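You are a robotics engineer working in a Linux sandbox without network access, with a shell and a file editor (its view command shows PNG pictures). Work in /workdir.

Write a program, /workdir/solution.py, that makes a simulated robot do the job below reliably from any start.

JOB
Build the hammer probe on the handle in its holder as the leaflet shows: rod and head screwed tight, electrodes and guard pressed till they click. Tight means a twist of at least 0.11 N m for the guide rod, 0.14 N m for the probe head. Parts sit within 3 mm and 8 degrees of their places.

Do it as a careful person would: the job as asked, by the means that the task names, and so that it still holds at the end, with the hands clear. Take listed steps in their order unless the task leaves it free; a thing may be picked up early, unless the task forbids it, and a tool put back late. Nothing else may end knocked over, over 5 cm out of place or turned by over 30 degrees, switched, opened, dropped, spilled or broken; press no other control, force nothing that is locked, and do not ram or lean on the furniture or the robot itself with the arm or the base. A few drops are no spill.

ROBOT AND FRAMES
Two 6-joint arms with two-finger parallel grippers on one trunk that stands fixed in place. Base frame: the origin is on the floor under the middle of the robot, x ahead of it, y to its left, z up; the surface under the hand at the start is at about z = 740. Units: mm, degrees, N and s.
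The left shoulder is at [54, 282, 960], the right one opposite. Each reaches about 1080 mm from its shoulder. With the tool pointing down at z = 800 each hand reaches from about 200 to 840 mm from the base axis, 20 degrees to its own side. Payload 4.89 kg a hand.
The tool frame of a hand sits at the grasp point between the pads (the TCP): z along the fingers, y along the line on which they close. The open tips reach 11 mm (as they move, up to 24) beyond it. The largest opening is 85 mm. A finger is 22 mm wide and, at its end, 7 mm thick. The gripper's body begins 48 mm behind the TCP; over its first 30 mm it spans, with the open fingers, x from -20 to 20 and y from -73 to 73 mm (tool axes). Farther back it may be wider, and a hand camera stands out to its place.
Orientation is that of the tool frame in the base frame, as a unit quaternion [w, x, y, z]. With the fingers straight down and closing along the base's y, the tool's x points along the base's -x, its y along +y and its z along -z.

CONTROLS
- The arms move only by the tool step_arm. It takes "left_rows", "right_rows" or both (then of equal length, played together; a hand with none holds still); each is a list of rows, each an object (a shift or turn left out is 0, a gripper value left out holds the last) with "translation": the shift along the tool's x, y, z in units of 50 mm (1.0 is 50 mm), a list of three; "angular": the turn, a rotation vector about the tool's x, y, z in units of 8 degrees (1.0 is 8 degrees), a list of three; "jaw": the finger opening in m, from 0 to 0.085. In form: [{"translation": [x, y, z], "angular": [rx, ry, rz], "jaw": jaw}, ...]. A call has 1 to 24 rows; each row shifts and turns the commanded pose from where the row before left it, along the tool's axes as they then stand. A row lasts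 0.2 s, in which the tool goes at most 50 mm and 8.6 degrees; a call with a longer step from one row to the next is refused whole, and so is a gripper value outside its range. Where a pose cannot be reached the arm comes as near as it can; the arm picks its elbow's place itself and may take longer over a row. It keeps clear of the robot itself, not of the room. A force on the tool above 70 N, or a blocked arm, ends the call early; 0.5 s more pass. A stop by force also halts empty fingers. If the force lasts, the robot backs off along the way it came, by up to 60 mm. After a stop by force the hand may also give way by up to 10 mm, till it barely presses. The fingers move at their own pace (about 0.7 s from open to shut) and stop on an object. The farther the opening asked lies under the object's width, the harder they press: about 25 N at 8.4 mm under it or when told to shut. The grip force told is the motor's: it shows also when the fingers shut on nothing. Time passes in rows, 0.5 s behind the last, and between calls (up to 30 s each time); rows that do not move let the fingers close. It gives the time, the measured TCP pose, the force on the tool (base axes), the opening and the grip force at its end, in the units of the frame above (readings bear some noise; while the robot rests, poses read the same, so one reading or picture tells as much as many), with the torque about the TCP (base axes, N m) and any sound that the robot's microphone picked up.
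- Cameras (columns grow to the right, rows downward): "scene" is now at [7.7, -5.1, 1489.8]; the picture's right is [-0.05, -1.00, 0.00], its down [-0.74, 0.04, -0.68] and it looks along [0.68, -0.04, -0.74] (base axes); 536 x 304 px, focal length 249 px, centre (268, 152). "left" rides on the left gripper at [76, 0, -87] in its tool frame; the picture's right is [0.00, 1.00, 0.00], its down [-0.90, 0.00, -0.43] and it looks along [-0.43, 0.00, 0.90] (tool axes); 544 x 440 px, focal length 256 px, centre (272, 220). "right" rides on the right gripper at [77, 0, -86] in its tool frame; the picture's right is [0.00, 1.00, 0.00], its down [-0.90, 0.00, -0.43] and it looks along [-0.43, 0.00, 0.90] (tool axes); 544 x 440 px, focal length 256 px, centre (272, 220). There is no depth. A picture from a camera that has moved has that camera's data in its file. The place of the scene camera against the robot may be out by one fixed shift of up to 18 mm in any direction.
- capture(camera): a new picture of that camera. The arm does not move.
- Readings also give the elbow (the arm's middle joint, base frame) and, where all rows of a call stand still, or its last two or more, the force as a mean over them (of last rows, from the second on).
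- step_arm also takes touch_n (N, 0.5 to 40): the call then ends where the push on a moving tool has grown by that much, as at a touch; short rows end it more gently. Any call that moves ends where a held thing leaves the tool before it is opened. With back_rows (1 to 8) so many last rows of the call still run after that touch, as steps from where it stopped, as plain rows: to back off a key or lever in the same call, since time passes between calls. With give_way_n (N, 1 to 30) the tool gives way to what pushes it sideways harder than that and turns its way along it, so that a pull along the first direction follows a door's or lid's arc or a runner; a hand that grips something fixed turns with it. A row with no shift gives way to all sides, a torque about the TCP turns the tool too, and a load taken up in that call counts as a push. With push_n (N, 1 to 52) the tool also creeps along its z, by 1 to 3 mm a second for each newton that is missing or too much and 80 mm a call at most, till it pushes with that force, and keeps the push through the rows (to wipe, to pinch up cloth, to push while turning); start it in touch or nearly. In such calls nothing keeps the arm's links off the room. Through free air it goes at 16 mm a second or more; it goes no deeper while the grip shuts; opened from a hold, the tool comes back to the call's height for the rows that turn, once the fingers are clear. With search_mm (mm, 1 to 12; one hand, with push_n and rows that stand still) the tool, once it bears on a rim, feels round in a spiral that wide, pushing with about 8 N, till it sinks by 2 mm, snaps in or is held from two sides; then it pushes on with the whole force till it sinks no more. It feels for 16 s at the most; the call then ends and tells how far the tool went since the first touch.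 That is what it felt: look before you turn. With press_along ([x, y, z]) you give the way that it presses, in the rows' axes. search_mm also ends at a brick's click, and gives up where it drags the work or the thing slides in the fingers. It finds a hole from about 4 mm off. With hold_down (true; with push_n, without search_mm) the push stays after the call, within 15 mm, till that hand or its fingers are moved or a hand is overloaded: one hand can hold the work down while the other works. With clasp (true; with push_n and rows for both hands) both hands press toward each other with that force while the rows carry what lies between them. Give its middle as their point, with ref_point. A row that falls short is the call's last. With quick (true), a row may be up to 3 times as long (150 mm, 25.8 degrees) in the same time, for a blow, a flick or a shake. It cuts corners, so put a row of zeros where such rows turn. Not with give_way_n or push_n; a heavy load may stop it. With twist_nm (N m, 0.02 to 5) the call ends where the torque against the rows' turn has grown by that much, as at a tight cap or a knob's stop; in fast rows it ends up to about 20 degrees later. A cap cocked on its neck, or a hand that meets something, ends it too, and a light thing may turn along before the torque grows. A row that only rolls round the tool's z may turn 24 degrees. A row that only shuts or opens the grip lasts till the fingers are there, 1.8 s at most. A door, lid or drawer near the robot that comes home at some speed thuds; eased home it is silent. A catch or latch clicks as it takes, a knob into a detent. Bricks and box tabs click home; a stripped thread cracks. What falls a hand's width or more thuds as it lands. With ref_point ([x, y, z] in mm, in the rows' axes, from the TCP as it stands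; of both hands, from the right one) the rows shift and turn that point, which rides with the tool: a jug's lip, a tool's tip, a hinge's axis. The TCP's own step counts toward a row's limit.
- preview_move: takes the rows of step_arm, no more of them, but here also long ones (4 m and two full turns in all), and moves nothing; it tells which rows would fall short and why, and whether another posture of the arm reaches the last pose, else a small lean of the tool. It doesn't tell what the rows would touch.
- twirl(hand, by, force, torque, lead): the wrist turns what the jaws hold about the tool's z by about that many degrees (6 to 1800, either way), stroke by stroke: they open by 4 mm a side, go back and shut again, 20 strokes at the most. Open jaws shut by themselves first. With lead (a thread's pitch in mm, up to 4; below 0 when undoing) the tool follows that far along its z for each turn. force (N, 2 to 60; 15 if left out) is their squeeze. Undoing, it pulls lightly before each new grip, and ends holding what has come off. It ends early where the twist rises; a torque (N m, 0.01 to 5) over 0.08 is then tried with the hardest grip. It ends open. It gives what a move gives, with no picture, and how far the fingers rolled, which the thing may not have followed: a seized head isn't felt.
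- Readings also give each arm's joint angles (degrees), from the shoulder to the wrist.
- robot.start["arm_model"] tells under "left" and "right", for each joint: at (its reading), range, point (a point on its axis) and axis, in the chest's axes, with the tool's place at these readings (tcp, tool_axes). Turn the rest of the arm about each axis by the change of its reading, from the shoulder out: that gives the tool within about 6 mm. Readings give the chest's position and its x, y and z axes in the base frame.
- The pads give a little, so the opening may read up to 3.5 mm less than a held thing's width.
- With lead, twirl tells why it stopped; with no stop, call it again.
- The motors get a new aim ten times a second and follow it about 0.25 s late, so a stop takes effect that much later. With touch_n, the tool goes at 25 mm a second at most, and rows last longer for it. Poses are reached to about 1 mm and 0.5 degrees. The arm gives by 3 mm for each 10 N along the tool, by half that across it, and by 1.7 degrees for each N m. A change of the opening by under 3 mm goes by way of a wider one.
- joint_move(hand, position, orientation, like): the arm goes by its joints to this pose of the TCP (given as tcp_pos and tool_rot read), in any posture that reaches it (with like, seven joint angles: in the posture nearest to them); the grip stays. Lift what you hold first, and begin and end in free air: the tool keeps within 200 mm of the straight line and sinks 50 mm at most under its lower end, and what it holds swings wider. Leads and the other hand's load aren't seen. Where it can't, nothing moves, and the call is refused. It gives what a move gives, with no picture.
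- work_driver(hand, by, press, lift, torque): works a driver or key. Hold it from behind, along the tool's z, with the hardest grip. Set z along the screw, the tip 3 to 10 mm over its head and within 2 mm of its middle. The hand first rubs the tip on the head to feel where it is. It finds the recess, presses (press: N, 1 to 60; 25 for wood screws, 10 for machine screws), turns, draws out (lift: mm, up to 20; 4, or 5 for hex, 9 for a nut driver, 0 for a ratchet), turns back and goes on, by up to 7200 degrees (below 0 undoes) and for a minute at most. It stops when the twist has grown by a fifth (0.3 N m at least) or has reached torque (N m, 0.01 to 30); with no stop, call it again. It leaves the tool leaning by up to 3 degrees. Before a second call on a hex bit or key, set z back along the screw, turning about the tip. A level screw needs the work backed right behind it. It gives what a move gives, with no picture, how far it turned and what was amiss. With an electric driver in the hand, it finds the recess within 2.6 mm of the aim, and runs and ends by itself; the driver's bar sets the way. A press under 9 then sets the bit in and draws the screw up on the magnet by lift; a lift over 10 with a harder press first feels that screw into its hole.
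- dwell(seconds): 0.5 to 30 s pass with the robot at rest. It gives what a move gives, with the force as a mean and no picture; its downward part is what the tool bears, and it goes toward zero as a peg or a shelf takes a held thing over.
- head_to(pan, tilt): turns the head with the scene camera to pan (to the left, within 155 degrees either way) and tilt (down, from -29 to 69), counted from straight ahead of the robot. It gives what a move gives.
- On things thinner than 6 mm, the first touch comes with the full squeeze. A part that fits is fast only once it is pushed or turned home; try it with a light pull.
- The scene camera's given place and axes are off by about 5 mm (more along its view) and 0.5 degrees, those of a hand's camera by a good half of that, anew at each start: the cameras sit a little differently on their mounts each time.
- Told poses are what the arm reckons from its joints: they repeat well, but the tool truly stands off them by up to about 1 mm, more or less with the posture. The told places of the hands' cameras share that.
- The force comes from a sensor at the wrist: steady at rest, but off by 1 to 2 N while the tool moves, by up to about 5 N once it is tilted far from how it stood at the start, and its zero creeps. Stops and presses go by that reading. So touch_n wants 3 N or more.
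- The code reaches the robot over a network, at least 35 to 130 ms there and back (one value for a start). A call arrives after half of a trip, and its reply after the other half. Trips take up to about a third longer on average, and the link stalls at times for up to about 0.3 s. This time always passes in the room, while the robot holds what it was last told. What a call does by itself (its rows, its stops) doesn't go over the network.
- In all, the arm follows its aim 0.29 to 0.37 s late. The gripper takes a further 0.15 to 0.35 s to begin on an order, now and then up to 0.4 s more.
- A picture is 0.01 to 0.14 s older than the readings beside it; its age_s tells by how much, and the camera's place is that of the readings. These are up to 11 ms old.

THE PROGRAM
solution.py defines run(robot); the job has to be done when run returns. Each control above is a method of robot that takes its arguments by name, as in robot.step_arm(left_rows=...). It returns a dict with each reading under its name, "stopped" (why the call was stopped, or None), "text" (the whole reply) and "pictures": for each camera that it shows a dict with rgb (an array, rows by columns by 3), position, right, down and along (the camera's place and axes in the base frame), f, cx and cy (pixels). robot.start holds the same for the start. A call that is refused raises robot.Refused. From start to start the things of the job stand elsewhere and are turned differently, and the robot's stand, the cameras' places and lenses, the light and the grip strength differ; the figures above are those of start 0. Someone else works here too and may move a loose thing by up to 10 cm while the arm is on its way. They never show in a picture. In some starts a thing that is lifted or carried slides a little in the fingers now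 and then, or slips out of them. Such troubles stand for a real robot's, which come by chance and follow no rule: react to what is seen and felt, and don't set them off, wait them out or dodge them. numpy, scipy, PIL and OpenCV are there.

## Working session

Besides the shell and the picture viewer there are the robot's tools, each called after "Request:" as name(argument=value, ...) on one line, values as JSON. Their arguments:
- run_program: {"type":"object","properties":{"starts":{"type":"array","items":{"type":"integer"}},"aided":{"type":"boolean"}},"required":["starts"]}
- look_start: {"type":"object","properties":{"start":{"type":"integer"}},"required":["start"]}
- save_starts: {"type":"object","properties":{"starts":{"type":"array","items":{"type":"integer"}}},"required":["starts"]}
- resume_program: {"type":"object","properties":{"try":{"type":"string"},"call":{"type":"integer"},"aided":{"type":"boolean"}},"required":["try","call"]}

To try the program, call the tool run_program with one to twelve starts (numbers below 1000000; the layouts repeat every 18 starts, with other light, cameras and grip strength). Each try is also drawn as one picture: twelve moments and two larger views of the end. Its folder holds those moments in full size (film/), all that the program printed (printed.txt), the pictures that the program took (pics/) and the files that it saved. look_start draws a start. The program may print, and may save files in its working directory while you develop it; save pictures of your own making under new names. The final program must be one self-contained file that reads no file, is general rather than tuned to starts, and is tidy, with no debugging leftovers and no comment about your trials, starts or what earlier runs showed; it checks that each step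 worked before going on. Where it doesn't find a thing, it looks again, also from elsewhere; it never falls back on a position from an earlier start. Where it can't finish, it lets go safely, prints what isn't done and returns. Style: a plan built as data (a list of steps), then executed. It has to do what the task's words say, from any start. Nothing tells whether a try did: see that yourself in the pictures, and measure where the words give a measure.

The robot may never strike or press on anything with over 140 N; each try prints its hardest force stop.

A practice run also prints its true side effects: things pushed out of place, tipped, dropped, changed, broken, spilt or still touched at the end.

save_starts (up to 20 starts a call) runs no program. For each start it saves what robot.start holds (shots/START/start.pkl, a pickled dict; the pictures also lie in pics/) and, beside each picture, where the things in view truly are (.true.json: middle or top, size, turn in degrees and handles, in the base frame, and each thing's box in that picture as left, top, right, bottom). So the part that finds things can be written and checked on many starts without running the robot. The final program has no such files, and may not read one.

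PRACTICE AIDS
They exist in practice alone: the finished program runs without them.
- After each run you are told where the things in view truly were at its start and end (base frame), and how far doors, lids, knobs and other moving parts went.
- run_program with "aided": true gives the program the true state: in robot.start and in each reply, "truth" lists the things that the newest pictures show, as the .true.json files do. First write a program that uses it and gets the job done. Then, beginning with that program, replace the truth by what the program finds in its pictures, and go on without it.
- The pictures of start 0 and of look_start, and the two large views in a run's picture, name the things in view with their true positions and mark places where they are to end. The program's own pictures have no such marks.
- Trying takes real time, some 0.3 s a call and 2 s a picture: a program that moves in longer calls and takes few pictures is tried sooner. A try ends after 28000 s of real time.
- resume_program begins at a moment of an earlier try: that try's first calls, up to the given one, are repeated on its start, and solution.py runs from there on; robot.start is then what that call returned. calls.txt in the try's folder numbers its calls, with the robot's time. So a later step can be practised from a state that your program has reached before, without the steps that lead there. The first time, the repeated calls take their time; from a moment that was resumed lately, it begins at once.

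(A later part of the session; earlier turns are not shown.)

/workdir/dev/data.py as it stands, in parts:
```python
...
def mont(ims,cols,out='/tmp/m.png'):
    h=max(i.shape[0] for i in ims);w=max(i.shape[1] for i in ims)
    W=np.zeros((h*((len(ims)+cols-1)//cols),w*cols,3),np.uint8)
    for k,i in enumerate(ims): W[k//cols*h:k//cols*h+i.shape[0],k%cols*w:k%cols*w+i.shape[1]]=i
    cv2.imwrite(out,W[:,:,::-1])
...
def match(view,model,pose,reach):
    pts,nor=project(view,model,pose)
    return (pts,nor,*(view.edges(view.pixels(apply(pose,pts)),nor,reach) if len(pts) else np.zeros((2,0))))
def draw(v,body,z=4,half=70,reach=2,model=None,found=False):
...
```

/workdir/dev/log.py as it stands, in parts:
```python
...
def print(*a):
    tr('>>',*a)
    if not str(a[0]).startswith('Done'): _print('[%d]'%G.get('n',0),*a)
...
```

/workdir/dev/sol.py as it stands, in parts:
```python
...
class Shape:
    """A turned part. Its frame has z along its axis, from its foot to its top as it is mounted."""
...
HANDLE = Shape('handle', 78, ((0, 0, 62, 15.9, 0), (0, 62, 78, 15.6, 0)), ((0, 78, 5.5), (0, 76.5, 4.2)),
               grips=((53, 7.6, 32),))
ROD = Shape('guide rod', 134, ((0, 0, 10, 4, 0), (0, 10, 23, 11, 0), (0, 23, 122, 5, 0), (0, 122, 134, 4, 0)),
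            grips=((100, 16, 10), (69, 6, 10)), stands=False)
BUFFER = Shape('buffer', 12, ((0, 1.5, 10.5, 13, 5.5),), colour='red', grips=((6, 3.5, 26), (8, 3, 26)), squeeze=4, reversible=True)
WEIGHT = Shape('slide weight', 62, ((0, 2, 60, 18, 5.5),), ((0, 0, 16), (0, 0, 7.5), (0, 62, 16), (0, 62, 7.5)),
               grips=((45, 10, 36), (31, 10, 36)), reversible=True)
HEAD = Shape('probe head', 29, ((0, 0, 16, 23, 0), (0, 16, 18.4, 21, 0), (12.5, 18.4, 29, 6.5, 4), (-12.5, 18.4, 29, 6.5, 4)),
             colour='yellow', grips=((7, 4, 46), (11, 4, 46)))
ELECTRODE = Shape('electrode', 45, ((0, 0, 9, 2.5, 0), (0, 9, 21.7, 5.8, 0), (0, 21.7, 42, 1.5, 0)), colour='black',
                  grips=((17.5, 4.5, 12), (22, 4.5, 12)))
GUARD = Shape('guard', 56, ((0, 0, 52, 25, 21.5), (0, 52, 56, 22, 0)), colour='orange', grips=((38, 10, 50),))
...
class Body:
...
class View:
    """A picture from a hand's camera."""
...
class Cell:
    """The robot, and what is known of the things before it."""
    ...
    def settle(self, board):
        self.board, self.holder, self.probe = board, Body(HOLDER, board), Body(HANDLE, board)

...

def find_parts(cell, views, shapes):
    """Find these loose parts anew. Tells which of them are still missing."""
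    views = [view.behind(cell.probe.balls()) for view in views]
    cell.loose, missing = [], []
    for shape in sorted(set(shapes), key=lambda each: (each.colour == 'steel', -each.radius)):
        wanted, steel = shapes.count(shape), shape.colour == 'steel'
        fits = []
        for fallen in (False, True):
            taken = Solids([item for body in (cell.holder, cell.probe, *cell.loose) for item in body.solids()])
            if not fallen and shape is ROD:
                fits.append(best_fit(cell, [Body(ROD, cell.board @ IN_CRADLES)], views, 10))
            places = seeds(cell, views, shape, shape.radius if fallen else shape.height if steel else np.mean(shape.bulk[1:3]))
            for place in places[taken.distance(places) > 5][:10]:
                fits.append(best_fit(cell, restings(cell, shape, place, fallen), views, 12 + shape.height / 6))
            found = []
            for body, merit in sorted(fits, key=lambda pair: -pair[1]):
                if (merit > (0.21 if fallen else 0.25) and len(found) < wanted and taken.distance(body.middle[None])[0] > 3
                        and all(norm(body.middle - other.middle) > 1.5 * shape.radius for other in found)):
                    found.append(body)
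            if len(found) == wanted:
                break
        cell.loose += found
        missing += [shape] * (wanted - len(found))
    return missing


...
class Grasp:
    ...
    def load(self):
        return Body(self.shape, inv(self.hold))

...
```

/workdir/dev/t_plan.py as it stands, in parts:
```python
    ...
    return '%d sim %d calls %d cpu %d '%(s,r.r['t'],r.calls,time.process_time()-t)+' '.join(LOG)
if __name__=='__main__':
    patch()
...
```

```bash
cd /workdir && awk '$1>=244' runs/018_start0/trace.txt | cut -c1-200 | grep -v "refine confirm" | awk '{ if ($3=="l"||$3=="r") { if ($0 ~ /touch_n|push_n|twist_nm|heard|stopped/ || ($1>275 && $1<325) ) print } else print }' | sed 's/stopped in row//; s/the force on the tool changed by as.*heard/TOUCH heard/; s/the force on the tool.*/TOUCH/' | head -190
```

```text
246 440 best_fit probe head [244, 246] merit 0.55 err[-0.2, -0.6, 0.6] tilt 0/0 yaw 96/96.0
246 440 take ('left', 'probe head', 7, 0, 0, 9)
251 448    l 9 {'touch_n': 7}  p [762.5, 161.3, 772.8] F [0.1, -0.1, -0.1] Tz 0.01 oF [0.1, -0.5, -0.1] 0.0 gap 64.5 0.1 
257 460 hold_handle 
261 469    r 10 {'touch_n': 7}  p [706.7, 17.9, 811.4] F [1.6, 0.9, -0.7] Tz 0.17 oF [0.5, -0.2, -0.5] -0.01 gap 54.5 0.1 
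265 471 refine sight_load probe head [264, 265] score 0.39 moved [-0.4, 0.1, -0.3] 0.1 err[-0.9, -0.2, 0.2] tilt 0/0 yaw -150/-150.0
265 471 refine sight_probe probe [264, 265] score 0.39 moved [-0.6, 0.2, -0.8] 0.3 err[-0.8, 0.2, -0.8] tilt 0/0 yaw -0/-89.0
268 473 refine sight_load probe head [267, 268] score 0.39 moved [-0.2, -0.1, -0.4] 0.1 err[-0.5, 0.1, -0.2] tilt 1/1 yaw -150/-150.0
268 473 refine sight_probe probe [267, 268] score 0.38 moved [-0.1, -0.1, -0.1] 0.1 err[-0.8, 0.0, -0.9] tilt 0/0 yaw -0/-89.0
270 477    l 7 {'touch_n': 4}  p [709.6, 28.5, 969.1] F [0.2, -0.5, 2.7] Tz -0.01 oF [1.1, 1.4, -0.5] 0.13 gap 45.2 24.6 
271 483    l 24 {'push_n': 4}  p [709.0, 28.9, 968.5] F [-0.4, 1.2, 2.8] Tz 0.02 oF [1.8, 0.3, -1.1] 0.12 gap 45.2 24.4 
272 487    l 16 {'push_n': 4}  p [709.3, 29.2, 968.0] F [0.5, -0.1, 2.5] Tz 0.03 oF [0.8, 0.6, -0.8] 0.13 gap 45.2 24.9 
276 494    l 1  jaw 56.0 p [709.5, 29.2, 968.1] F [-0.3, -0.4, -0.1] Tz -0.01 oF [2.1, 0.9, -0.6] 0.14 gap 56.0 0.0 
277 497    l 14   p [709.0, 28.9, 968.0] F [-0.2, -0.1, 0.0] Tz -0.01 oF [2.2, 0.9, -1.1] 0.17 gap 56.0 0.1 
278 499    l 1  jaw 36.0 p [709.1, 29.0, 968.2] F [0.6, 0.3, 0.6] Tz -0.01 oF [1.1, 0.7, -1.0] 0.08 gap 45.5 22.0 
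279 502    l 14 {'twist_nm': 0.1}  p [709.4, 29.0, 966.7] F [-0.1, 2.0, 0.3] Tz 0.02 oF [1.9, 0.0, -1.1] 0.15 gap 45.5 21.9 
280 504    l 1  jaw 56.0 p [709.4, 28.8, 966.7] F [0.2, -0.1, -0.4] Tz 0.01 oF [1.6, 0.8, -0.9] 0.13 gap 56.0 0.1 
281 508    l 14   p [709.1, 28.5, 966.5] F [0.0, -0.1, 0.1] Tz 0.0 oF [1.8, 0.2, -1.2] 0.17 gap 56.0 0.1 
282 510    l 1  jaw 36.0 p [709.2, 28.7, 966.6] F [0.5, 0.6, 0.5] Tz -0.01 oF [1.7, 0.8, -0.9] 0.19 gap 46.0 22.3 
283 513    l 14 {'twist_nm': 0.1}  p [709.6, 29.3, 965.5] F [0.4, 0.8, -0.2] Tz 0.02 oF [1.0, 0.6, -0.6] 0.12 gap 45.5 22.2 
284 515    l 1  jaw 56.0 p [709.4, 28.4, 965.3] F [-0.2, 0.0, 0.2] Tz -0.02 oF [1.6, 0.8, -0.9] 0.14 gap 56.0 0.0 
285 518    l 14   p [709.2, 28.4, 965.0] F [-0.1, -0.5, 0.0] Tz -0.02 oF [1.6, 0.7, -0.5] 0.18 gap 56.0 0.1 
286 520    l 1  jaw 36.0 p [709.3, 28.6, 965.2] F [0.6, 0.5, 0.8] Tz -0.01 oF [1.0, 0.8, -0.7] 0.15 gap 45.2 20.0 
287 524    l 14 {'twist_nm': 0.1}  p [709.6, 29.2, 964.0] F [0.4, 0.6, 0.2] Tz 0.02 oF [1.1, 1.3, -0.6] 0.12 gap 45.2 20.1 
288 525    l 1  jaw 56.0 p [709.4, 28.1, 963.9] F [0.4, -0.5, -0.1] Tz -0.01 oF [1.4, 0.0, -0.8] 0.15 gap 56.0 0.1 
289 529    l 14   p [709.3, 28.1, 963.6] F [0.0, -0.2, -0.1] Tz -0.02 oF [1.6, 0.9, -0.4] 0.16 gap 56.0 0.1 
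290 530    l 1  jaw 36.0 p [709.4, 28.2, 964.1] F [1.1, 0.5, 1.4] Tz -0.01 oF [0.8, 0.1, -0.8] 0.13 gap 46.0 21.2 
291 533    l 14 {'twist_nm': 0.1}  p [709.3, 28.9, 963.2] F [0.2, 0.4, 0.5] Tz -0.13 oF [2.2, -0.3, -0.7] 0.3 gap 45.5 22.2  9 (left hand): the torque grew by the amount 
291 533 tighten 
292 534    l 1  jaw 64.0 p [709.4, 28.9, 963.2] F [-0.1, -0.5, 0.0] Tz -0.02 oF [1.5, 0.1, -0.6] 0.12 gap 64.0 0.0 
293 535    l 1   p [709.3, 28.9, 963.2] F [0.2, -0.1, -0.2] Tz -0.02 oF [1.7, -0.4, -0.6] 0.15 gap 64.0 0.0 
293 535 twist_on 
294 536    l 3   p [709.3, 28.9, 963.2] F [0.0, -0.4, -0.1] Tz -0.01 oF [1.7, 0.5, -0.6] 0.15 gap 64.0 0.1 
294 536 twist_on -> -0.010207319935051924
295 538    l 1  jaw 32.0 p [709.4, 29.0, 963.4] F [0.2, 0.1, 0.6] Tz -0.01 oF [1.6, 0.3, -0.6] 0.17 gap 45.5 24.7 
296 539    l 2   p [709.4, 29.1, 963.4] F [0.3, -0.4, -0.1] Tz 0.15 oF [1.5, 0.3, -0.6] 0.04 gap 45.5 24.6 
296 539 twist_on 
297 540    l 3   p [709.5, 29.1, 963.4] F [0.0, -0.4, -0.3] Tz 0.13 oF [1.1, 0.8, -0.8] 0.0 gap 45.5 25.0 
297 540 twist_on -> 0.12975342832293058
298 541    l 1   p [709.5, 29.2, 963.4] F [0.4, -0.3, -0.2] Tz 0.17 oF [1.2, 1.1, -1.1] -0.02 gap 45.5 24.7 
298 541 twist_on 
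299 543    l 3   p [709.5, 29.2, 963.4] F [0.3, -0.6, 0.0] Tz 0.15 oF [1.4, 0.5, -1.2] -0.01 gap 45.5 24.8 
299 543 twist_on -> 0.1496593035027663
300 544    l 1   p [709.5, 29.2, 963.3] F [-0.1, 0.1, 0.1] Tz 0.18 oF [1.4, 0.7, -0.8] -0.01 gap 45.5 25.2 
300 544 twist_on 
301 545    l 3   p [709.5, 29.2, 963.3] F [-0.2, 0.0, 0.2] Tz 0.17 oF [1.4, 0.9, -1.2] -0.02 gap 45.5 25.2 
301 545 twist_on -> 0.17006854008601355
302 546    l 1   p [709.6, 29.3, 963.3] F [0.1, -0.2, -0.2] Tz 0.18 oF [1.3, 1.1, -0.7] -0.04 gap 45.5 25.2 
302 546 twist_on 
303 547    l 3   p [709.5, 29.2, 963.3] F [0.1, -0.1, -0.3] Tz 0.17 oF [1.3, 0.7, -1.0] -0.03 gap 45.5 24.8 
303 547 twist_on -> 0.16996679584379767
304 548    l 1   p [709.7, 29.3, 963.3] F [0.1, -0.6, 0.0] Tz 0.22 oF [2.1, 1.1, -0.5] -0.02 gap 45.5 25.1 
304 548 twist_on 
305 550    l 3   p [709.6, 29.3, 963.3] F [0.1, -0.5, 0.3] Tz 0.2 oF [2.2, 0.9, -0.9] 0.01 gap 45.5 24.7 
305 550 twist_on -> 0.1996909447556679
306 551    l 1   p [709.7, 29.3, 963.3] F [0.3, -0.5, -0.2] Tz 0.24 oF [1.8, 1.1, -0.7] -0.07 gap 45.5 24.0 
306 551 twist_on 
307 552    l 3   p [709.7, 29.4, 963.3] F [0.1, -0.3, 0.0] Tz 0.22 oF [1.8, 1.1, -0.5] -0.06 gap 45.5 24.4 
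307 552 twist_on -> 0.2199221177723422
307 552 let_go 
308 553    l 1  jaw 64.0 p [709.7, 29.3, 963.3] F [0.1, -0.4, -0.3] Tz 0.0 oF [2.5, 1.1, -0.6] 0.2 gap 64.0 0.0 
309 556    l 7   p [709.4, 29.0, 1038.7] F [0.2, -0.6, -0.3] Tz -0.01 oF [2.3, 0.7, -0.6] 0.18 gap 64.0 0.0 
309 556 let_go 
310 557    r 1  jaw 54.0 p [706.6, 17.9, 811.6] F [1.4, 0.9, -0.7] Tz 0.15 oF [0.4, -0.2, -0.2] -0.02 gap 54.0 0.0 
311 559    r 7   p [691.1, -37.9, 859.3] F [1.8, 1.2, -1.0] Tz 0.16 oF [0.2, -0.3, -0.1] 0.0 gap 54.0 0.1 
311 559 examine 
312 563    r 14   p [480.2, -378.8, 1031.2] F [0.2, -0.4, -0.3] Tz -0.01 oF [0.3, 0.0, 0.1] -0.01 gap 54.0 0.0 
313 565    l 6   p [690.8, 43.2, 1066.0] F [-0.1, -1.4, -0.3] Tz 0.07 oF [0.6, -0.2, -0.6] -0.01 gap 64.0 0.0 
315 567    l 6   p [650.7, 78.7, 1039.1] F [-1.3, -0.7, 0.0] Tz 0.19 oF [0.2, -0.2, -0.4] 0.0 gap 64.0 0.2 
316 567 refine <genexpr> probe [314, 316] score 0.54 moved [0.5, -0.1, 0.8] 0.6 err[-1.0, -1.0, -0.1] tilt 0/0 yaw 16/-92.0
316 567 refine <genexpr> probe [314, 316] score 0.53 moved [0.6, -0.1, 0.8] 0.6 err[-1.0, -1.0, -0.1] tilt 0/0 yaw 17/-92.0
316 567 refine <genexpr> probe [314, 316] score 0.46 moved [0.5, -0.1, 0.8] 0.6 err[-1.0, -1.0, -0.1] tilt 0/0 yaw 65/-92.0
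316 567 refine <genexpr> probe [314, 316] score 0.46 moved [0.6, -0.1, 0.7] 0.6 err[-1.0, -1.0, -0.2] tilt 0/0 yaw 77/-92.0
316 567 refine <genexpr> probe [314, 316] score 0.45 moved [0.5, -0.2, 0.7] 0.6 err[-1.0, -1.0, -0.2] tilt 0/0 yaw 126/-92.0
316 567 refine <genexpr> probe [314, 316] score 0.45 moved [0.6, -0.2, 0.7] 0.6 err[-1.0, -1.0, -0.2] tilt 0/0 yaw 150/-92.0
316 567 refine sight_probe probe [314, 316] score 0.55 moved [-0.1, 0.1, 0.1] 0.0 err[-1.1, -1.0, -0.0] tilt 0/0 yaw 16/-92.0
316 567 refine examine probe head [314, 316] score 0.57 moved [0.1, 0.1, 0.1] 0.4 err[-0.0, -1.0, -0.4] tilt 0/0 yaw 16/-163.0
316 567 >> Done: screw the probe head onto the rod
316 567 ===== press the first electrode into the head
316 567 inspect 
317 571    l 12   p [750.1, 81.5, 995.3] F [-0.8, -0.8, 0.0] Tz 0.13 oF [-0.1, -0.5, -0.2] -0.01 gap 64.0 0.0 
318 574    l 12   p [785.2, 102.1, 836.5] F [-0.1, -0.5, -0.3] Tz 0.02 oF [0.4, -0.6, 0.1] 0.01 gap 64.0 0.0 
320 577    l 10   p [786.1, 37.8, 869.8] F [0.0, -0.1, 0.4] Tz -0.02 oF [0.3, -0.7, 0.3] 0.01 gap 64.0 0.1 
321 577 best_fit electrode [319, 321] merit 0.47 err[-0.3, -0.7, 0.4] tilt 0/0 yaw 0/33.0
321 577 take ('left', 'electrode', 17.5, 0, 0, 9)
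322 579    l 1  jaw 30.0 p [786.3, 38.0, 869.5] F [-0.1, 0.0, 0.5] Tz -0.02 oF [0.6, -0.5, 0.2] 0.01 gap 30.0 0.0 
323 580    l 4   p [800.2, 26.2, 861.4] F [0.1, -0.3, -0.3] Tz -0.02 oF [0.8, -0.3, -0.1] 0.0 gap 30.0 0.0 
326 584    l 9 {'touch_n': 7}  p [799.5, 26.7, 786.7] F [0.3, 0.1, 0.2] Tz 0.01 oF [0.2, -0.3, -0.4] 0.0 gap 30.0 0.1 
332 594 watch 
336 599 refine sight_load electrode [335, 336] score 0.30 moved [-0.8, 0.4, -0.7] 0.9 err[-0.5, -0.2, -1.3] tilt 1/1 yaw 2/34.0
336 599 refine sight_probe probe [335, 336] score 0.47 moved [-0.8, 0.4, -0.5] 0.2 err[-1.8, -0.8, -0.5] tilt 0/0 yaw 17/-92.0
339 600 refine sight_load electrode [338, 339] score 0.31 moved [-0.2, -0.1, 0.1] 0.4 err[-0.6, -0.1, -1.2] tilt 0/1 yaw 1/34.0
339 600 refine sight_probe probe [338, 339] score 0.47 moved [-0.1, -0.2, 0.0] 0.0 err[-1.9, -1.1, -0.5] tilt 0/0 yaw 17/-92.0
341 605    l 9 {'touch_n': 4}  p [722.1, 32.7, 996.9] F [0.0, -0.5, 2.7] Tz -0.01 oF [2.2, 1.9, -1.9] 0.16 gap 11.5 23.1  heard: snap
341 605 let_go 
343 608 examine 
348 618 refine sight_probe probe [346, 348] score 0.55 moved [0.5, 0.2, 0.7] 0.1 err[-1.4, -0.8, 0.2] tilt 0/0 yaw 17/-92.0
348 618 refine examine electrode [346, 348] score 0.38 moved [-0.3, -0.4, 0.4] 0.3 err[-0.8, -0.3, 0.0] tilt 0/0 yaw 17/35.0
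348 618 >> Done: press the first electrode into the head
348 618 ===== press the second electrode into the head
348 618 inspect 
353 628 best_fit electrode [351, 353] merit 0.53 err[-0.8, 1.0, -0.1] tilt 0/0 yaw -0/41.0
354 632 take ('right', 'electrode', 17.5, 0, 0, 9)
359 640    r 10 {'touch_n': 7}  p [587.4, -76.9, 785.2] F [-0.3, -0.7, 0.1] Tz -0.01 oF [0.1, -0.8, 0.2] -0.01 gap 30.0 0.1 
365 649 watch 
369 654 refine sight_load electrode [368, 369] score 0.37 moved [0.1, 0.4, 1.1] 1.9 err[-0.1, 0.6, 0.7] tilt 1/1 yaw 17/71.0
369 654 refine sight_probe probe [368, 369] score 0.48 moved [-0.4, 0.8, 0.8] 0.2 err[-2.1, 0.1, 1.0] tilt 0/0 yaw 17/-92.0
372 657 refine sight_load electrode [371, 372] score 0.33 moved [-0.5, 0.3, 0.6] 1.0 err[-0.8, 0.9, 0.3] tilt 1/2 yaw 17/71.0
372 657 refine sight_probe probe [371, 372] score 0.46 moved [-0.0, 0.1, 0.1] 0.0 err[-2.2, 0.2, 1.1] tilt 0/0 yaw 16/-92.0
374 660    r 10 {'touch_n': 4}  p [699.2, 25.6, 1010.6] F [-0.9, -3.0, 0.3] Tz 0.02 oF [-0.7, 1.5, -0.9] 0.27 gap 12.0 21.5  4 (right hand): TOUCH
378 664 refine sight_load electrode [377, 378] score 0.37 moved [0.2, 0.1, -0.6] 1.0 err[-1.3, 0.9, 0.2] tilt 1/4 yaw 16/71.0
378 664 refine sight_probe probe [377, 378] score 0.50 moved [0.3, 0.3, -0.1] 0.1 err[-1.7, 0.3, 1.0] tilt 0/0 yaw 17/-92.0
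381 667 refine sight_load electrode [380, 381] score 0.35 moved [-0.3, 0.1, 0.4] 0.2 err[-1.0, 1.0, 1.2] tilt 0/4 yaw 17/72.0
381 667 refine sight_probe probe [380, 381] score 0.48 moved [-0.0, 0.0, 0.0] 0.0 err[-1.8, 0.4, 1.0] tilt 0/0 yaw 17/-92.0
383 670    r 9 {'touch_n': 4}  p [699.0, 25.4, 1008.3] F [-0.2, -1.2, 0.4] Tz 0.0 oF [-1.0, -0.3, -0.2] 0.19 gap 12.0 22.2  4 (right hand): TOUCH
387 674 refine sight_load electrode [386, 387] score 0.37 moved [0.3, 0.2, -0.3] 0.3 err[-1.3, 0.8, 0.8] tilt 0/4 yaw 17/71.0
387 674 refine sight_probe probe [386, 387] score 0.52 moved [-0.1, -0.1, 0.1] 0.1 err[-1.8, 0.1, 1.1] tilt 0/0 yaw 16/-92.0
390 676 refine sight_load electrode [389, 390] score 0.35 moved [-0.3, -0.0, 0.2] 0.7 err[-1.6, 1.5, 1.0] tilt 1/4 yaw 16/70.0
390 676 refine sight_probe probe [389, 390] score 0.49 moved [-0.0, -0.1, -0.2] 0.2 err[-2.0, 0.3, 0.9] tilt 0/0 yaw 17/-92.0
392 680    r 9 {'touch_n': 4}  p [701.3, 25.7, 1007.3] F [-0.1, -1.6, -0.4] Tz 0.0 oF [-1.2, 0.4, 0.0] 0.21 gap 12.0 21.4  4 (right hand): TOUCH
396 683 refine sight_load electrode [395, 396] score 0.38 moved [0.2, -0.1, -0.3] 0.2 err[-1.7, 0.5, 0.0] tilt 1/5 yaw 17/71.0
396 683 refine sight_probe probe [395, 396] score 0.50 moved [0.2, -0.3, 0.0] 0.1 err[-1.7, -0.2, 0.9] tilt 0/0 yaw 16/-92.0
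399 686 refine sight_load electrode [398, 399] score 0.37 moved [-0.3, 0.1, 0.6] 0.4 err[-2.0, 1.5, 1.3] tilt 1/5 yaw 16/70.0
399 686 refine sight_probe probe [398, 399] score 0.48 moved [-0.1, 0.2, -0.0] 0.2 err[-1.9, 0.3, 0.9] tilt 0/0 yaw 17/-92.0
401 689    r 9 {'touch_n': 4}  p [698.6, 24.8, 1005.1] F [-0.3, -1.2, -0.2] Tz 0.0 oF [-1.0, -0.5, -0.1] 0.16 gap 12.0 21.7  5 (right hand): TOUCH
405 693 refine sight_load electrode [404, 405] score 0.36 moved [0.4, 0.1, -0.5] 0.0 err[-1.6, 1.0, 0.3] tilt 1/5 yaw 16/71.0
405 693 refine sight_probe probe [404, 405] score 0.50 moved [0.1, 0.1, 0.1] 0.3 err[-1.7, -0.0, 1.0] tilt 0/0 yaw 17/-92.0
408 696 refine sight_load electrode [407, 408] score 0.37 moved [-0.2, 0.1, 0.2] 0.1 err[-1.5, 1.1, 1.3] tilt 0/4 yaw 17/71.0
408 696 refine sight_probe probe [407, 408] score 0.49 moved [-0.0, 0.2, -0.0] 0.2 err[-1.8, 0.4, 0.9] tilt 0/0 yaw 16/-92.0
410 699    r 9 {'touch_n': 4}  p [699.1, 27.0, 1006.5] F [0.0, -1.2, 0.4] Tz -0.01 oF [-1.1, -0.5, 0.0] 0.2 gap 12.0 21.7  4 (right hand): TOUCH
414 703 refine sight_load electrode [413, 414] score 0.36 moved [0.1, -0.2, -0.3] 0.3 err[-1.6, 1.1, 0.7] tilt 1/4 yaw 16/70.0
414 703 refine sight_probe probe [413, 414] score 0.49 moved [-0.0, -0.3, 0.2] 0.1 err[-1.7, -0.1, 1.1] tilt 0/0 yaw 16/-92.0
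417 706 refine sight_load electrode [416, 417] score 0.37 moved [0.1, 0.1, 0.5] 0.1 err[-1.7, 1.2, 0.8] tilt 0/4 yaw 16/70.0
417 706 refine sight_probe probe [416, 417] score 0.47 moved [-0.1, 0.2, 0.1] 0.0 err[-1.8, 0.2, 1.2] tilt 0/0 yaw 17/-92.0
419 709    r 9 {'touch_n': 4}  p [699.1, 24.7, 1002.3] F [-0.6, -2.3, 0.4] Tz 0.0 oF [-0.9, 0.3, -0.4] 0.23 gap 12.0 21.6  7 (right hand): TOUCH
420 710 >> Setback (press the second electrode into the head): the electrode does not go on
420 710 stand_back 
423 721 ===== press the second electrode into the head
424 726 watch 
428 730 refine sight_load electrode [427, 428] score 0.40 moved [0.4, 0.2, -2.0] 0.2 err[-1.5, -0.2, -0.1] tilt 1/4 yaw 62/111.0
428 730 refine sight_probe probe [427, 428] score 0.45 moved [-0.2, -0.6, -0.3] 0.1 err[-2.1, -0.4, 0.9] tilt 0/0 yaw 17/-92.0
431 733 refine sight_load electrode [430, 431] score 0.32 moved [0.2, 0.2, -0.9] 0.1 err[-1.6, -0.1, 0.6] tilt 0/4 yaw 61/111.0
431 733 refine sight_probe probe [430, 431] score 0.46 moved [-0.1, 0.2, 0.1] 0.0 err[-2.1, -0.2, 0.9] tilt 0/0 yaw 18/-92.0
433 738    r 9 {'touch_n': 4}  p [698.3, 26.5, 998.1] F [-1.0, -1.5, 1.3] Tz 0.05 oF [-0.6, -0.1, -0.2] 0.21 gap 11.5 21.7  9 (right hand): TOUCH
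433 738 let_go 
435 741 examine 
440 748 refine sight_probe probe [438, 440] score 0.58 moved [0.9, -0.6, -0.5] 0.2 err[-1.0, -0.7, 0.4] tilt 0/0 yaw 17/-92.0
440 748 refine examine electrode [438, 440] score 0.41 moved [0.1, -0.1, -0.2] 0.7 err[0.0, -0.4, -0.3] tilt 1/0 yaw 17/112.0
440 748 >> Done: press the second electrode into the head
440 748 ===== press the guard onto the head
440 748 inspect 
446 757 best_fit guard [444, 446] merit 0.51 err[0.4, -0.5, -0.0] tilt 16/17 yaw 1/-30.0
446 757 take ('left', 'guard', 38, 24, 0, 9)
451 766    l 9 {'touch_n': 7}  p [866.2, 57.0, 794.3] F [-0.2, -0.4, -0.4] Tz 0.02 oF [-0.5, -0.6, 0.3] 0.0 gap 68.0 0.0 
457 776 watch 
461 781 refine sight_load guard [460, 461] score 0.42 moved [0.1, -0.1, -0.0] 0.3 err[-0.0, 0.1, -0.1] tilt 0/1 yaw 17/-13.0
461 781 refine sight_probe probe [460, 461] score 0.45 moved [-0.7, -0.1, -0.1] 0.1 err[-1.8, -0.9, 0.3] tilt 0/0 yaw 17/-92.0
464 783 refine sight_load guard [463, 464] score 0.47 moved [-0.1, -0.2, 0.0] 0.1 err[0.0, -0.7, 0.2] tilt 1/1 yaw 17/-13.0
464 783 refine sight_probe probe [463, 464] score 0.47 moved [-0.4, -0.0, 0.1] 0.2 err[-2.5, -0.9, 0.4] tilt 1/0 yaw 17/-92.0
466 788    l 14 {'touch_n': 4}  p [705.4, 29.0, 1032.7] F [-0.5, -0.8, -0.3] Tz 0.07 oF [1.1, 1.1, -0.8] 0.14 gap 49.5 22.1 
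467 791    l 8 {'touch_n': 5}  p [704.6, 29.3, 1003.6] F [-0.1, -0.1, 2.3] Tz 0.07 oF [0.8, 0.8, -0.9] 0.14 gap 49.5 22.0  heard: snap
467 791 let_go 
469 794 examine 
474 802 refine sight_probe probe [472, 474] score 0.51 moved [0.6, -0.1, -0.3] 0.2 err[-1.5, -1.1, 0.1] tilt 0/0 yaw 17/-92.0
474 802 refine examine guard [472, 474] score 0.57 moved [0.2, 0.1, -0.0] 0.4 err[-0.3, -0.7, 0.1] tilt 0/0 yaw 17/-13.0
474 802 >> Done: press the guard onto the head
474 802 stand_back 
```

```bash
cd /workdir && cat > dev/summ.py <<'E'
import sys,re,glob,collections,numpy as np
S=collections.defaultdict(list)
for d in sorted(sum((glob.glob(f'/workdir/runs/{a}_start*') for a in sys.argv[1:]),[])):
    try: L=open(d+'/trace.txt').read().splitlines()
    except OSError: continue
    for l in L:
        m=re.match(r'(\d+) \d+ (refine (\S+)|best_fit) (.+?) \[([\d, ]+)\] (?:score|merit) ([\d.]+).*?(?:err\[(.*?)\] tilt (\d+)/(\d+)|$)',l)
        if m and m[3]!='<genexpr>':
            e=np.array(eval('['+m[7]+']')) if m[7] else np.zeros(3)
            S[(m[3] or 'best_fit')+('1' if m[3]=='confirm' and ',' not in m[5] else ''),m[4]].append((float(m[6]),np.hypot(*e[:2]),abs(e[2]),abs(int(m[8] or 0)-int(m[9] or 0)),d.split('/')[-1].replace('_start','/')+':'+m[1]))
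for k,v in sorted(S.items()):
    a=np.array([x[:4] for x in v])
    print('%-12s %-12s n%3d score %.2f..%.2f (%s) xy %.1f max %.1f (%s) z max %.1f (%s) tilt %d'%(*k,len(v),a[:,0].min(),np.median(a[:,0]),v[a[:,0].argmin()][4],np.median(a[:,1]),a[:,1].max(),v[a[:,1].argmax()][4],a[:,2].max(),v[a[:,2].argmax()][4],a[:,3].max()))
E
dev/py dev/summ.py 018; for s in 2 3 5; do echo == $s; grep -E "heard|twist_on ->|stopped|>> Set" runs/018_start$s/trace.txt | sed -E 's/stopped in row/R/; s/the force on the tool changed[a-z ]*/TOUCH /; s/\((left|right) hand\)//' | cut -c1-170 | awk '/twist_on/{printf "%s:%.2f ",$1,$5;next}{print}'; done
```

```text
best_fit     buffer       n  8 score 0.53..0.67 (018/2:154) xy 0.8 max 1.2 (018/2:220) z max 1.3 (018/2:220) tilt 1
best_fit     electrode    n  8 score 0.37..0.46 (018/2:329) xy 0.8 max 1.3 (018/5:319) z max 1.1 (018/3:341) tilt 1
best_fit     guard        n  4 score 0.42..0.52 (018/2:391) xy 0.7 max 1.2 (018/5:390) z max 0.8 (018/2:391) tilt 1
best_fit     guide rod    n  4 score 0.33..0.39 (018/5:36) xy 0.9 max 1.2 (018/2:40) z max 1.4 (018/2:40) tilt 4
best_fit     probe head   n  4 score 0.37..0.55 (018/2:252) xy 0.9 max 1.5 (018/3:231) z max 0.6 (018/0:246) tilt 1
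best_fit     slide weight n  4 score 0.31..0.43 (018/5:165) xy 0.6 max 1.0 (018/0:181) z max 1.1 (018/2:188) tilt 0
confirm      buffer       n 16 score 0.52..0.68 (018/2:161) xy 0.9 max 1.1 (018/2:223) z max 1.1 (018/2:223) tilt 1
confirm      electrode    n 16 score 0.39..0.47 (018/2:333) xy 0.8 max 1.4 (018/5:325) z max 1.1 (018/3:343) tilt 2
confirm      guard        n  8 score 0.43..0.50 (018/2:398) xy 0.7 max 1.2 (018/5:396) z max 0.7 (018/2:395) tilt 0
confirm      guide rod    n 16 score 0.29..0.41 (018/2:59) xy 0.8 max 1.1 (018/2:56) z max 1.1 (018/2:59) tilt 3
confirm      probe head   n  8 score 0.37..0.53 (018/2:259) xy 0.9 max 1.2 (018/5:253) z max 0.8 (018/3:235) tilt 1
confirm      slide weight n  8 score 0.48..0.56 (018/5:169) xy 0.6 max 0.9 (018/0:184) z max 1.1 (018/2:190) tilt 0
confirm1     buffer       n 16 score 0.45..0.62 (018/2:161) xy 1.1 max 1.6 (018/2:161) z max 1.9 (018/2:158) tilt 2
confirm1     electrode    n 16 score 0.31..0.41 (018/3:313) xy 0.9 max 1.4 (018/5:322) z max 0.9 (018/2:333) tilt 2
confirm1     guard        n  8 score 0.41..0.48 (018/2:398) xy 0.9 max 1.2 (018/5:396) z max 0.6 (018/0:449) tilt 0
confirm1     guide rod    n 16 score 0.29..0.42 (018/2:59) xy 1.0 max 1.8 (018/2:43) z max 2.2 (018/0:43) tilt 3
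confirm1     probe head   n  8 score 0.34..0.47 (018/2:259) xy 0.8 max 1.3 (018/5:253) z max 0.7 (018/2:256) tilt 1
confirm1     slide weight n  8 score 0.46..0.54 (018/5:169) xy 0.9 max 1.4 (018/0:187) z max 1.3 (018/2:193) tilt 1
examine      buffer       n  8 score 0.52..0.57 (018/5:243) xy 0.8 max 1.6 (018/3:159) z max 1.7 (018/2:248) tilt 1
examine      electrode    n  8 score 0.34..0.41 (018/3:334) xy 1.1 max 1.5 (018/3:334) z max 1.0 (018/2:357) tilt 1
examine      guard        n  4 score 0.50..0.55 (018/2:420) xy 1.0 max 1.2 (018/3:424) z max 1.3 (018/2:420) tilt 0
examine      guide rod    n  4 score 0.53..0.55 (018/2:150) xy 1.0 max 1.6 (018/2:150) z max 1.4 (018/2:150) tilt 0
examine      probe head   n  4 score 0.55..0.57 (018/3:302) xy 0.9 max 1.6 (018/3:302) z max 0.7 (018/5:314) tilt 0
examine      slide weight n  4 score 0.49..0.52 (018/3:192) xy 0.7 max 1.5 (018/3:192) z max 1.2 (018/2:215) tilt 0
sight_load   buffer       n 18 score 0.32..0.44 (018/2:173) xy 1.1 max 2.3 (018/0:162) z max 3.4 (018/5:218) tilt 2
sight_load   electrode    n 34 score 0.23..0.35 (018/3:322) xy 0.9 max 2.5 (018/0:399) z max 1.3 (018/0:336) tilt 4
sight_load   guard        n  8 score 0.36..0.43 (018/2:410) xy 0.5 max 0.8 (018/5:408) z max 0.9 (018/2:410) tilt 1
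sight_load   guide rod    n 16 score 0.30..0.37 (018/2:90) xy 0.9 max 1.6 (018/2:54) z max 3.1 (018/0:87) tilt 2
sight_load   probe head   n  8 score 0.29..0.40 (018/2:272) xy 0.8 max 1.3 (018/2:275) z max 0.9 (018/5:268) tilt 1
sight_load   slide weight n  8 score 0.45..0.49 (018/2:202) xy 0.9 max 1.1 (018/0:196) z max 0.5 (018/3:180) tilt 1
sight_probe  handle       n 12 score 0.31..0.35 (018/2:90) xy 0.5 max 0.9 (018/2:87) z max 1.2 (018/2:87) tilt 1
sight_probe  probe        n108 score 0.32..0.49 (018/2:275) xy 1.2 max 2.7 (018/0:464) z max 1.4 (018/2:150) tilt 1
== 2
121 226    r 14 {'twist_nm': 0.1}  p [714.0, 77.7, 926.8] F [-0.9, -0.2, -0.3] Tz -0.08 oF [-0.6, 1.2, -0.5] 0.17 gap 9.9 37.9 R 12 : the torque grew by the amoun
130:-0.04 133:0.06 135:0.12 137:0.14 139:0.14 141:0.47 298 516    r 14 {'twist_nm': 0.1}  p [710.1, 79.2, 963.7] F [-0.6, -0.7, -0.5] Tz -0.02 oF [0.0, 0.0, 0.0] 0.2 gap 45.6 33.2 R 8 : the torque grew by the amount
301:0.00 304:0.14 306:0.16 308:0.19 310:0.19 312:0.19 314:0.19 316:0.49 350 585    r 9 {'touch_n': 4}  p [710.7, 94.3, 995.5] F [-0.1, 0.3, -0.6] Tz 0.02 oF [-1.6, 1.1, 0.8] 0.03 gap 11.7 34.5 R 9 : TOUCH : snap
380 629    r 9 {'touch_n': 4}  p [710.9, 68.5, 998.0] F [-0.1, 0.0, 1.0] Tz 0.01 oF [-1.5, 1.0, 0.6] 0.02 gap 11.7 34.9 R 9 : TOUCH : snap
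413 679    r 8 {'touch_n': 5}  p [711.0, 80.2, 1005.0] F [-0.3, -0.1, 0.5] Tz 0.01 oF [-2.1, 1.1, 1.0] 0.07 gap 49.2 35.8 R 8 : TOUCH : snap
== 3
75 126    r 5 {'touch_n': 4}  p [713.2, -119.9, 934.7] F [-1.3, 0.0, -0.3] Tz -0.01 oF [2.3, -0.1, 0.8] -0.11 gap 10.1 34.7 R 5 : TOUCH 
104 200    r 14 {'twist_nm': 0.1}  p [712.7, -120.1, 924.8] F [-0.9, 0.1, -0.1] Tz -0.09 oF [1.9, -0.4, 1.4] -0.03 gap 10.1 34.4 R 13 : the torque grew by the amoun
113:0.22 116:0.44 256 451    r 7 {'touch_n': 4}  p [710.7, -119.0, 969.4] F [0.0, -1.8, -0.1] Tz 0.0 oF [0.4, -0.2, 1.0] -0.12 gap 45.9 31.8 R 7 : TOUCH 
277 504    r 14 {'twist_nm': 0.1}  p [710.5, -119.5, 963.9] F [1.9, -1.9, 0.4] Tz 0.0 oF [1.0, -1.4, 0.7] -0.01 gap 45.1 28.1 R 8 : the torque grew by the amount
280:-0.01 283:0.09 285:0.15 287:0.21 289:0.19 291:0.17 293:0.73 327 576    r 9 {'touch_n': 4}  p [706.2, -107.7, 995.2] F [0.4, -1.6, 0.1] Tz 0.0 oF [3.6, 0.8, -1.7] -0.26 gap 12.0 30.1 R 9 : TOUCH : snap
361 631    r 9 {'touch_n': 4}  p [714.9, -131.4, 1001.4] F [0.2, -0.9, -0.9] Tz -0.08 oF [3.5, 0.3, -2.0] -0.06 gap 12.0 31.4 R 7 : TOUCH 
370 640    r 8 {'touch_n': 4}  p [714.5, -132.0, 1005.6] F [0.3, 0.6, -1.3] Tz -0.08 oF [3.6, -0.1, -1.7] -0.07 gap 12.0 32.1 R 5 : TOUCH 
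379 651    r 8 {'touch_n': 4}  p [714.0, -130.7, 997.8] F [0.9, -1.0, 0.3] Tz -0.05 oF [3.6, 0.9, -2.3] -0.02 gap 12.0 32.2 R 8 : TOUCH 
380 652    r 6 {'touch_n': 4.0}  p [714.3, -130.9, 996.4] F [0.0, -1.2, 0.9] Tz -0.02 oF [3.3, 1.3, -2.5] -0.03 gap 12.0 33.0 R 6 : TOUCH : snap
416 705    r 8 {'touch_n': 5}  p [710.0, -118.4, 1004.3] F [0.9, -1.9, 2.9] Tz 0.01 oF [4.0, 0.9, -2.7] -0.09 gap 49.6 27.9  heard: snap
== 5
73 121    r 5 {'touch_n': 4}  p [761.8, -20.1, 934.0] F [-1.4, -0.6, 0.2] Tz -0.01 oF [1.6, -1.7, 0.4] 0.05 gap 9.9 27.4 R 5 : TOUCH 
102 196    r 14 {'twist_nm': 0.1}  p [762.2, -20.4, 925.0] F [-0.8, -0.6, 0.0] Tz -0.05 oF [0.7, -1.1, -0.5] 0.07 gap 9.9 26.5 R 14 : the torque grew by the amoun
111:-0.00 114:0.19 116:0.16 118:0.20 191 347    l 21 {'touch_n': 5}  p [757.3, -22.8, 908.8] F [0.0, 0.3, -2.5] Tz -0.01 oF [-0.1, -0.9, 0.4] -0.02 gap 35.1 23.6 R 21 : TOUCH 
221 390 >> Setback (slide the second buffer onto the rod): there is no free way for the left arm
270 472    r 8 {'touch_n': 4}  p [759.0, -19.0, 969.6] F [-0.3, -1.1, 0.7] Tz -0.01 oF [0.3, -1.4, 0.1] 0.06 gap 45.9 23.4 R 8 : TOUCH 
291 526    r 14 {'twist_nm': 0.1}  p [759.1, -19.1, 963.5] F [0.8, -1.1, 0.6] Tz -0.12 oF [0.5, -2.2, 0.0] 0.2 gap 45.3 21.9 R 9 : the torque grew by the amount
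294:-0.00 297:0.12 299:0.15 301:0.17 303:0.18 305:0.42 339 592    r 9 {'touch_n': 4}  p [754.6, -13.1, 996.0] F [-0.4, -0.1, 1.4] Tz -0.01 oF [0.1, -2.9, -1.4] 0.38 gap 11.7 22.5 R 9 : TOUCH : snap
368 633    r 9 {'touch_n': 4}  p [764.3, -30.7, 1003.0] F [0.1, -1.8, 0.9] Tz -0.03 oF [0.4, -0.8, -1.2] 0.01 gap 11.7 24.4 R 7 : TOUCH 
377 643    r 9 {'touch_n': 4}  p [763.2, -30.4, 1000.6] F [0.0, -2.3, 1.1] Tz -0.01 oF [0.3, -0.2, -1.5] 0.06 gap 11.7 24.0 R 8 : TOUCH 
378 645    r 6 {'touch_n': 4.0}  p [763.9, -30.6, 999.5] F [-0.7, -1.8, 1.0] Tz -0.01 oF [1.2, -0.3, -1.4] 0.02 gap 11.7 24.3 R 6 : TOUCH 
379 647    r 6 {'touch_n': 7.0}  p [763.1, -30.8, 996.1] F [-2.6, -2.7, 5.6] Tz -0.02 oF [2.6, 0.8, -5.4] 0.06 gap 11.7 24.4  heard: snap
411 695    r 8 {'touch_n': 5}  p [760.2, -19.4, 1004.0] F [0.0, -0.7, 3.8] Tz -0.01 oF [0.2, -1.2, -0.9] 0.0 gap 49.5 24.1  heard: snap
```

```bash
cd /workdir && cat > dev/rec.py <<'E'
import pickle,types,cv2,numpy as np
import sol
from sol import *
from data import mont,draw,cell_of
KNOWN={s.name:s for s in(HANDLE,ROD,BUFFER,WEIGHT,HEAD,ELECTRODE,GUARD)}
class Run:
    def __init__(s,run,start):
        d=pickle.load(open(f'/workdir/runs/{run}_start{start}/rec.pkl','rb')); s.__dict__.update(d); s.by={r[0]:r for r in s.rec}
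        s.cell=Cell(types.SimpleNamespace(start=s.start))
    def readings(s,n):
        r=dict(s.start)
        for k,c,a,o in s.rec:
            if k>n: break
            if c!='capture': r.update(o)
        return r
    def view(s,idx,mount=None,screens=None):
        n,k,a,o=s.by[idx]; pic=dict(o['pic']); pic['rgb']=cv2.imdecode(pic['rgb'],1)
        arm=s.cell.arms[a['camera']=='right']
        if mount is not None: arm.mount=mount
        v=View(pic,arm); v.raw=pic['rgb']; v.idx=idx; v.truth=o.get('truth')
        if screens is not None: v.screens=screens
        return v
    def undump(s,x):
        if isinstance(x,tuple):
            if x[0]=='view': return s.view(x[1],x[3],x[4])
            if x[0]=='body': return Body(KNOWN.get(x[1][0]) or Shape(*x[1]),x[2])
            if x[0]=='shape': return KNOWN[x[1]]
            if x[0]=='cell':
                c=s.cell; c.settle(x[1]); c.probe=s.undump(x[2]); c.loose=s.undump(x[3]); return c
        if isinstance(x,list): return [s.undump(y) for y in x]
        return x
    def show(s,n,who=None,z=3,half=60):
        ims=[]
        for e in s.vis:
            if e[2]==n and e[0]!='find_parts' and (who is None or e[1]==who):
                views=s.undump(e[3])[-1]; b=s.undump(e[6])
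                if b: ims+=[draw(v,b,z,half) for v in views[-2:]]
        return ims
if __name__=='__main__':
    import sys
    ims=[]
    for a in sys.argv[1:]:
        run,st,n,*w=a.replace('/',':').split(':'); ims+=Run(run,st).show(int(n),w[0] if w else None,*map(int,w[1:]))
    mont(ims,4)
E
dev/py dev/rec.py 018/0:162:sight_load:5:36 018/0:165:sight_load:5:36 018/0:372:sight_load:5:36 018/0:372:sight_probe:2:90
```

```text
(no output)
```

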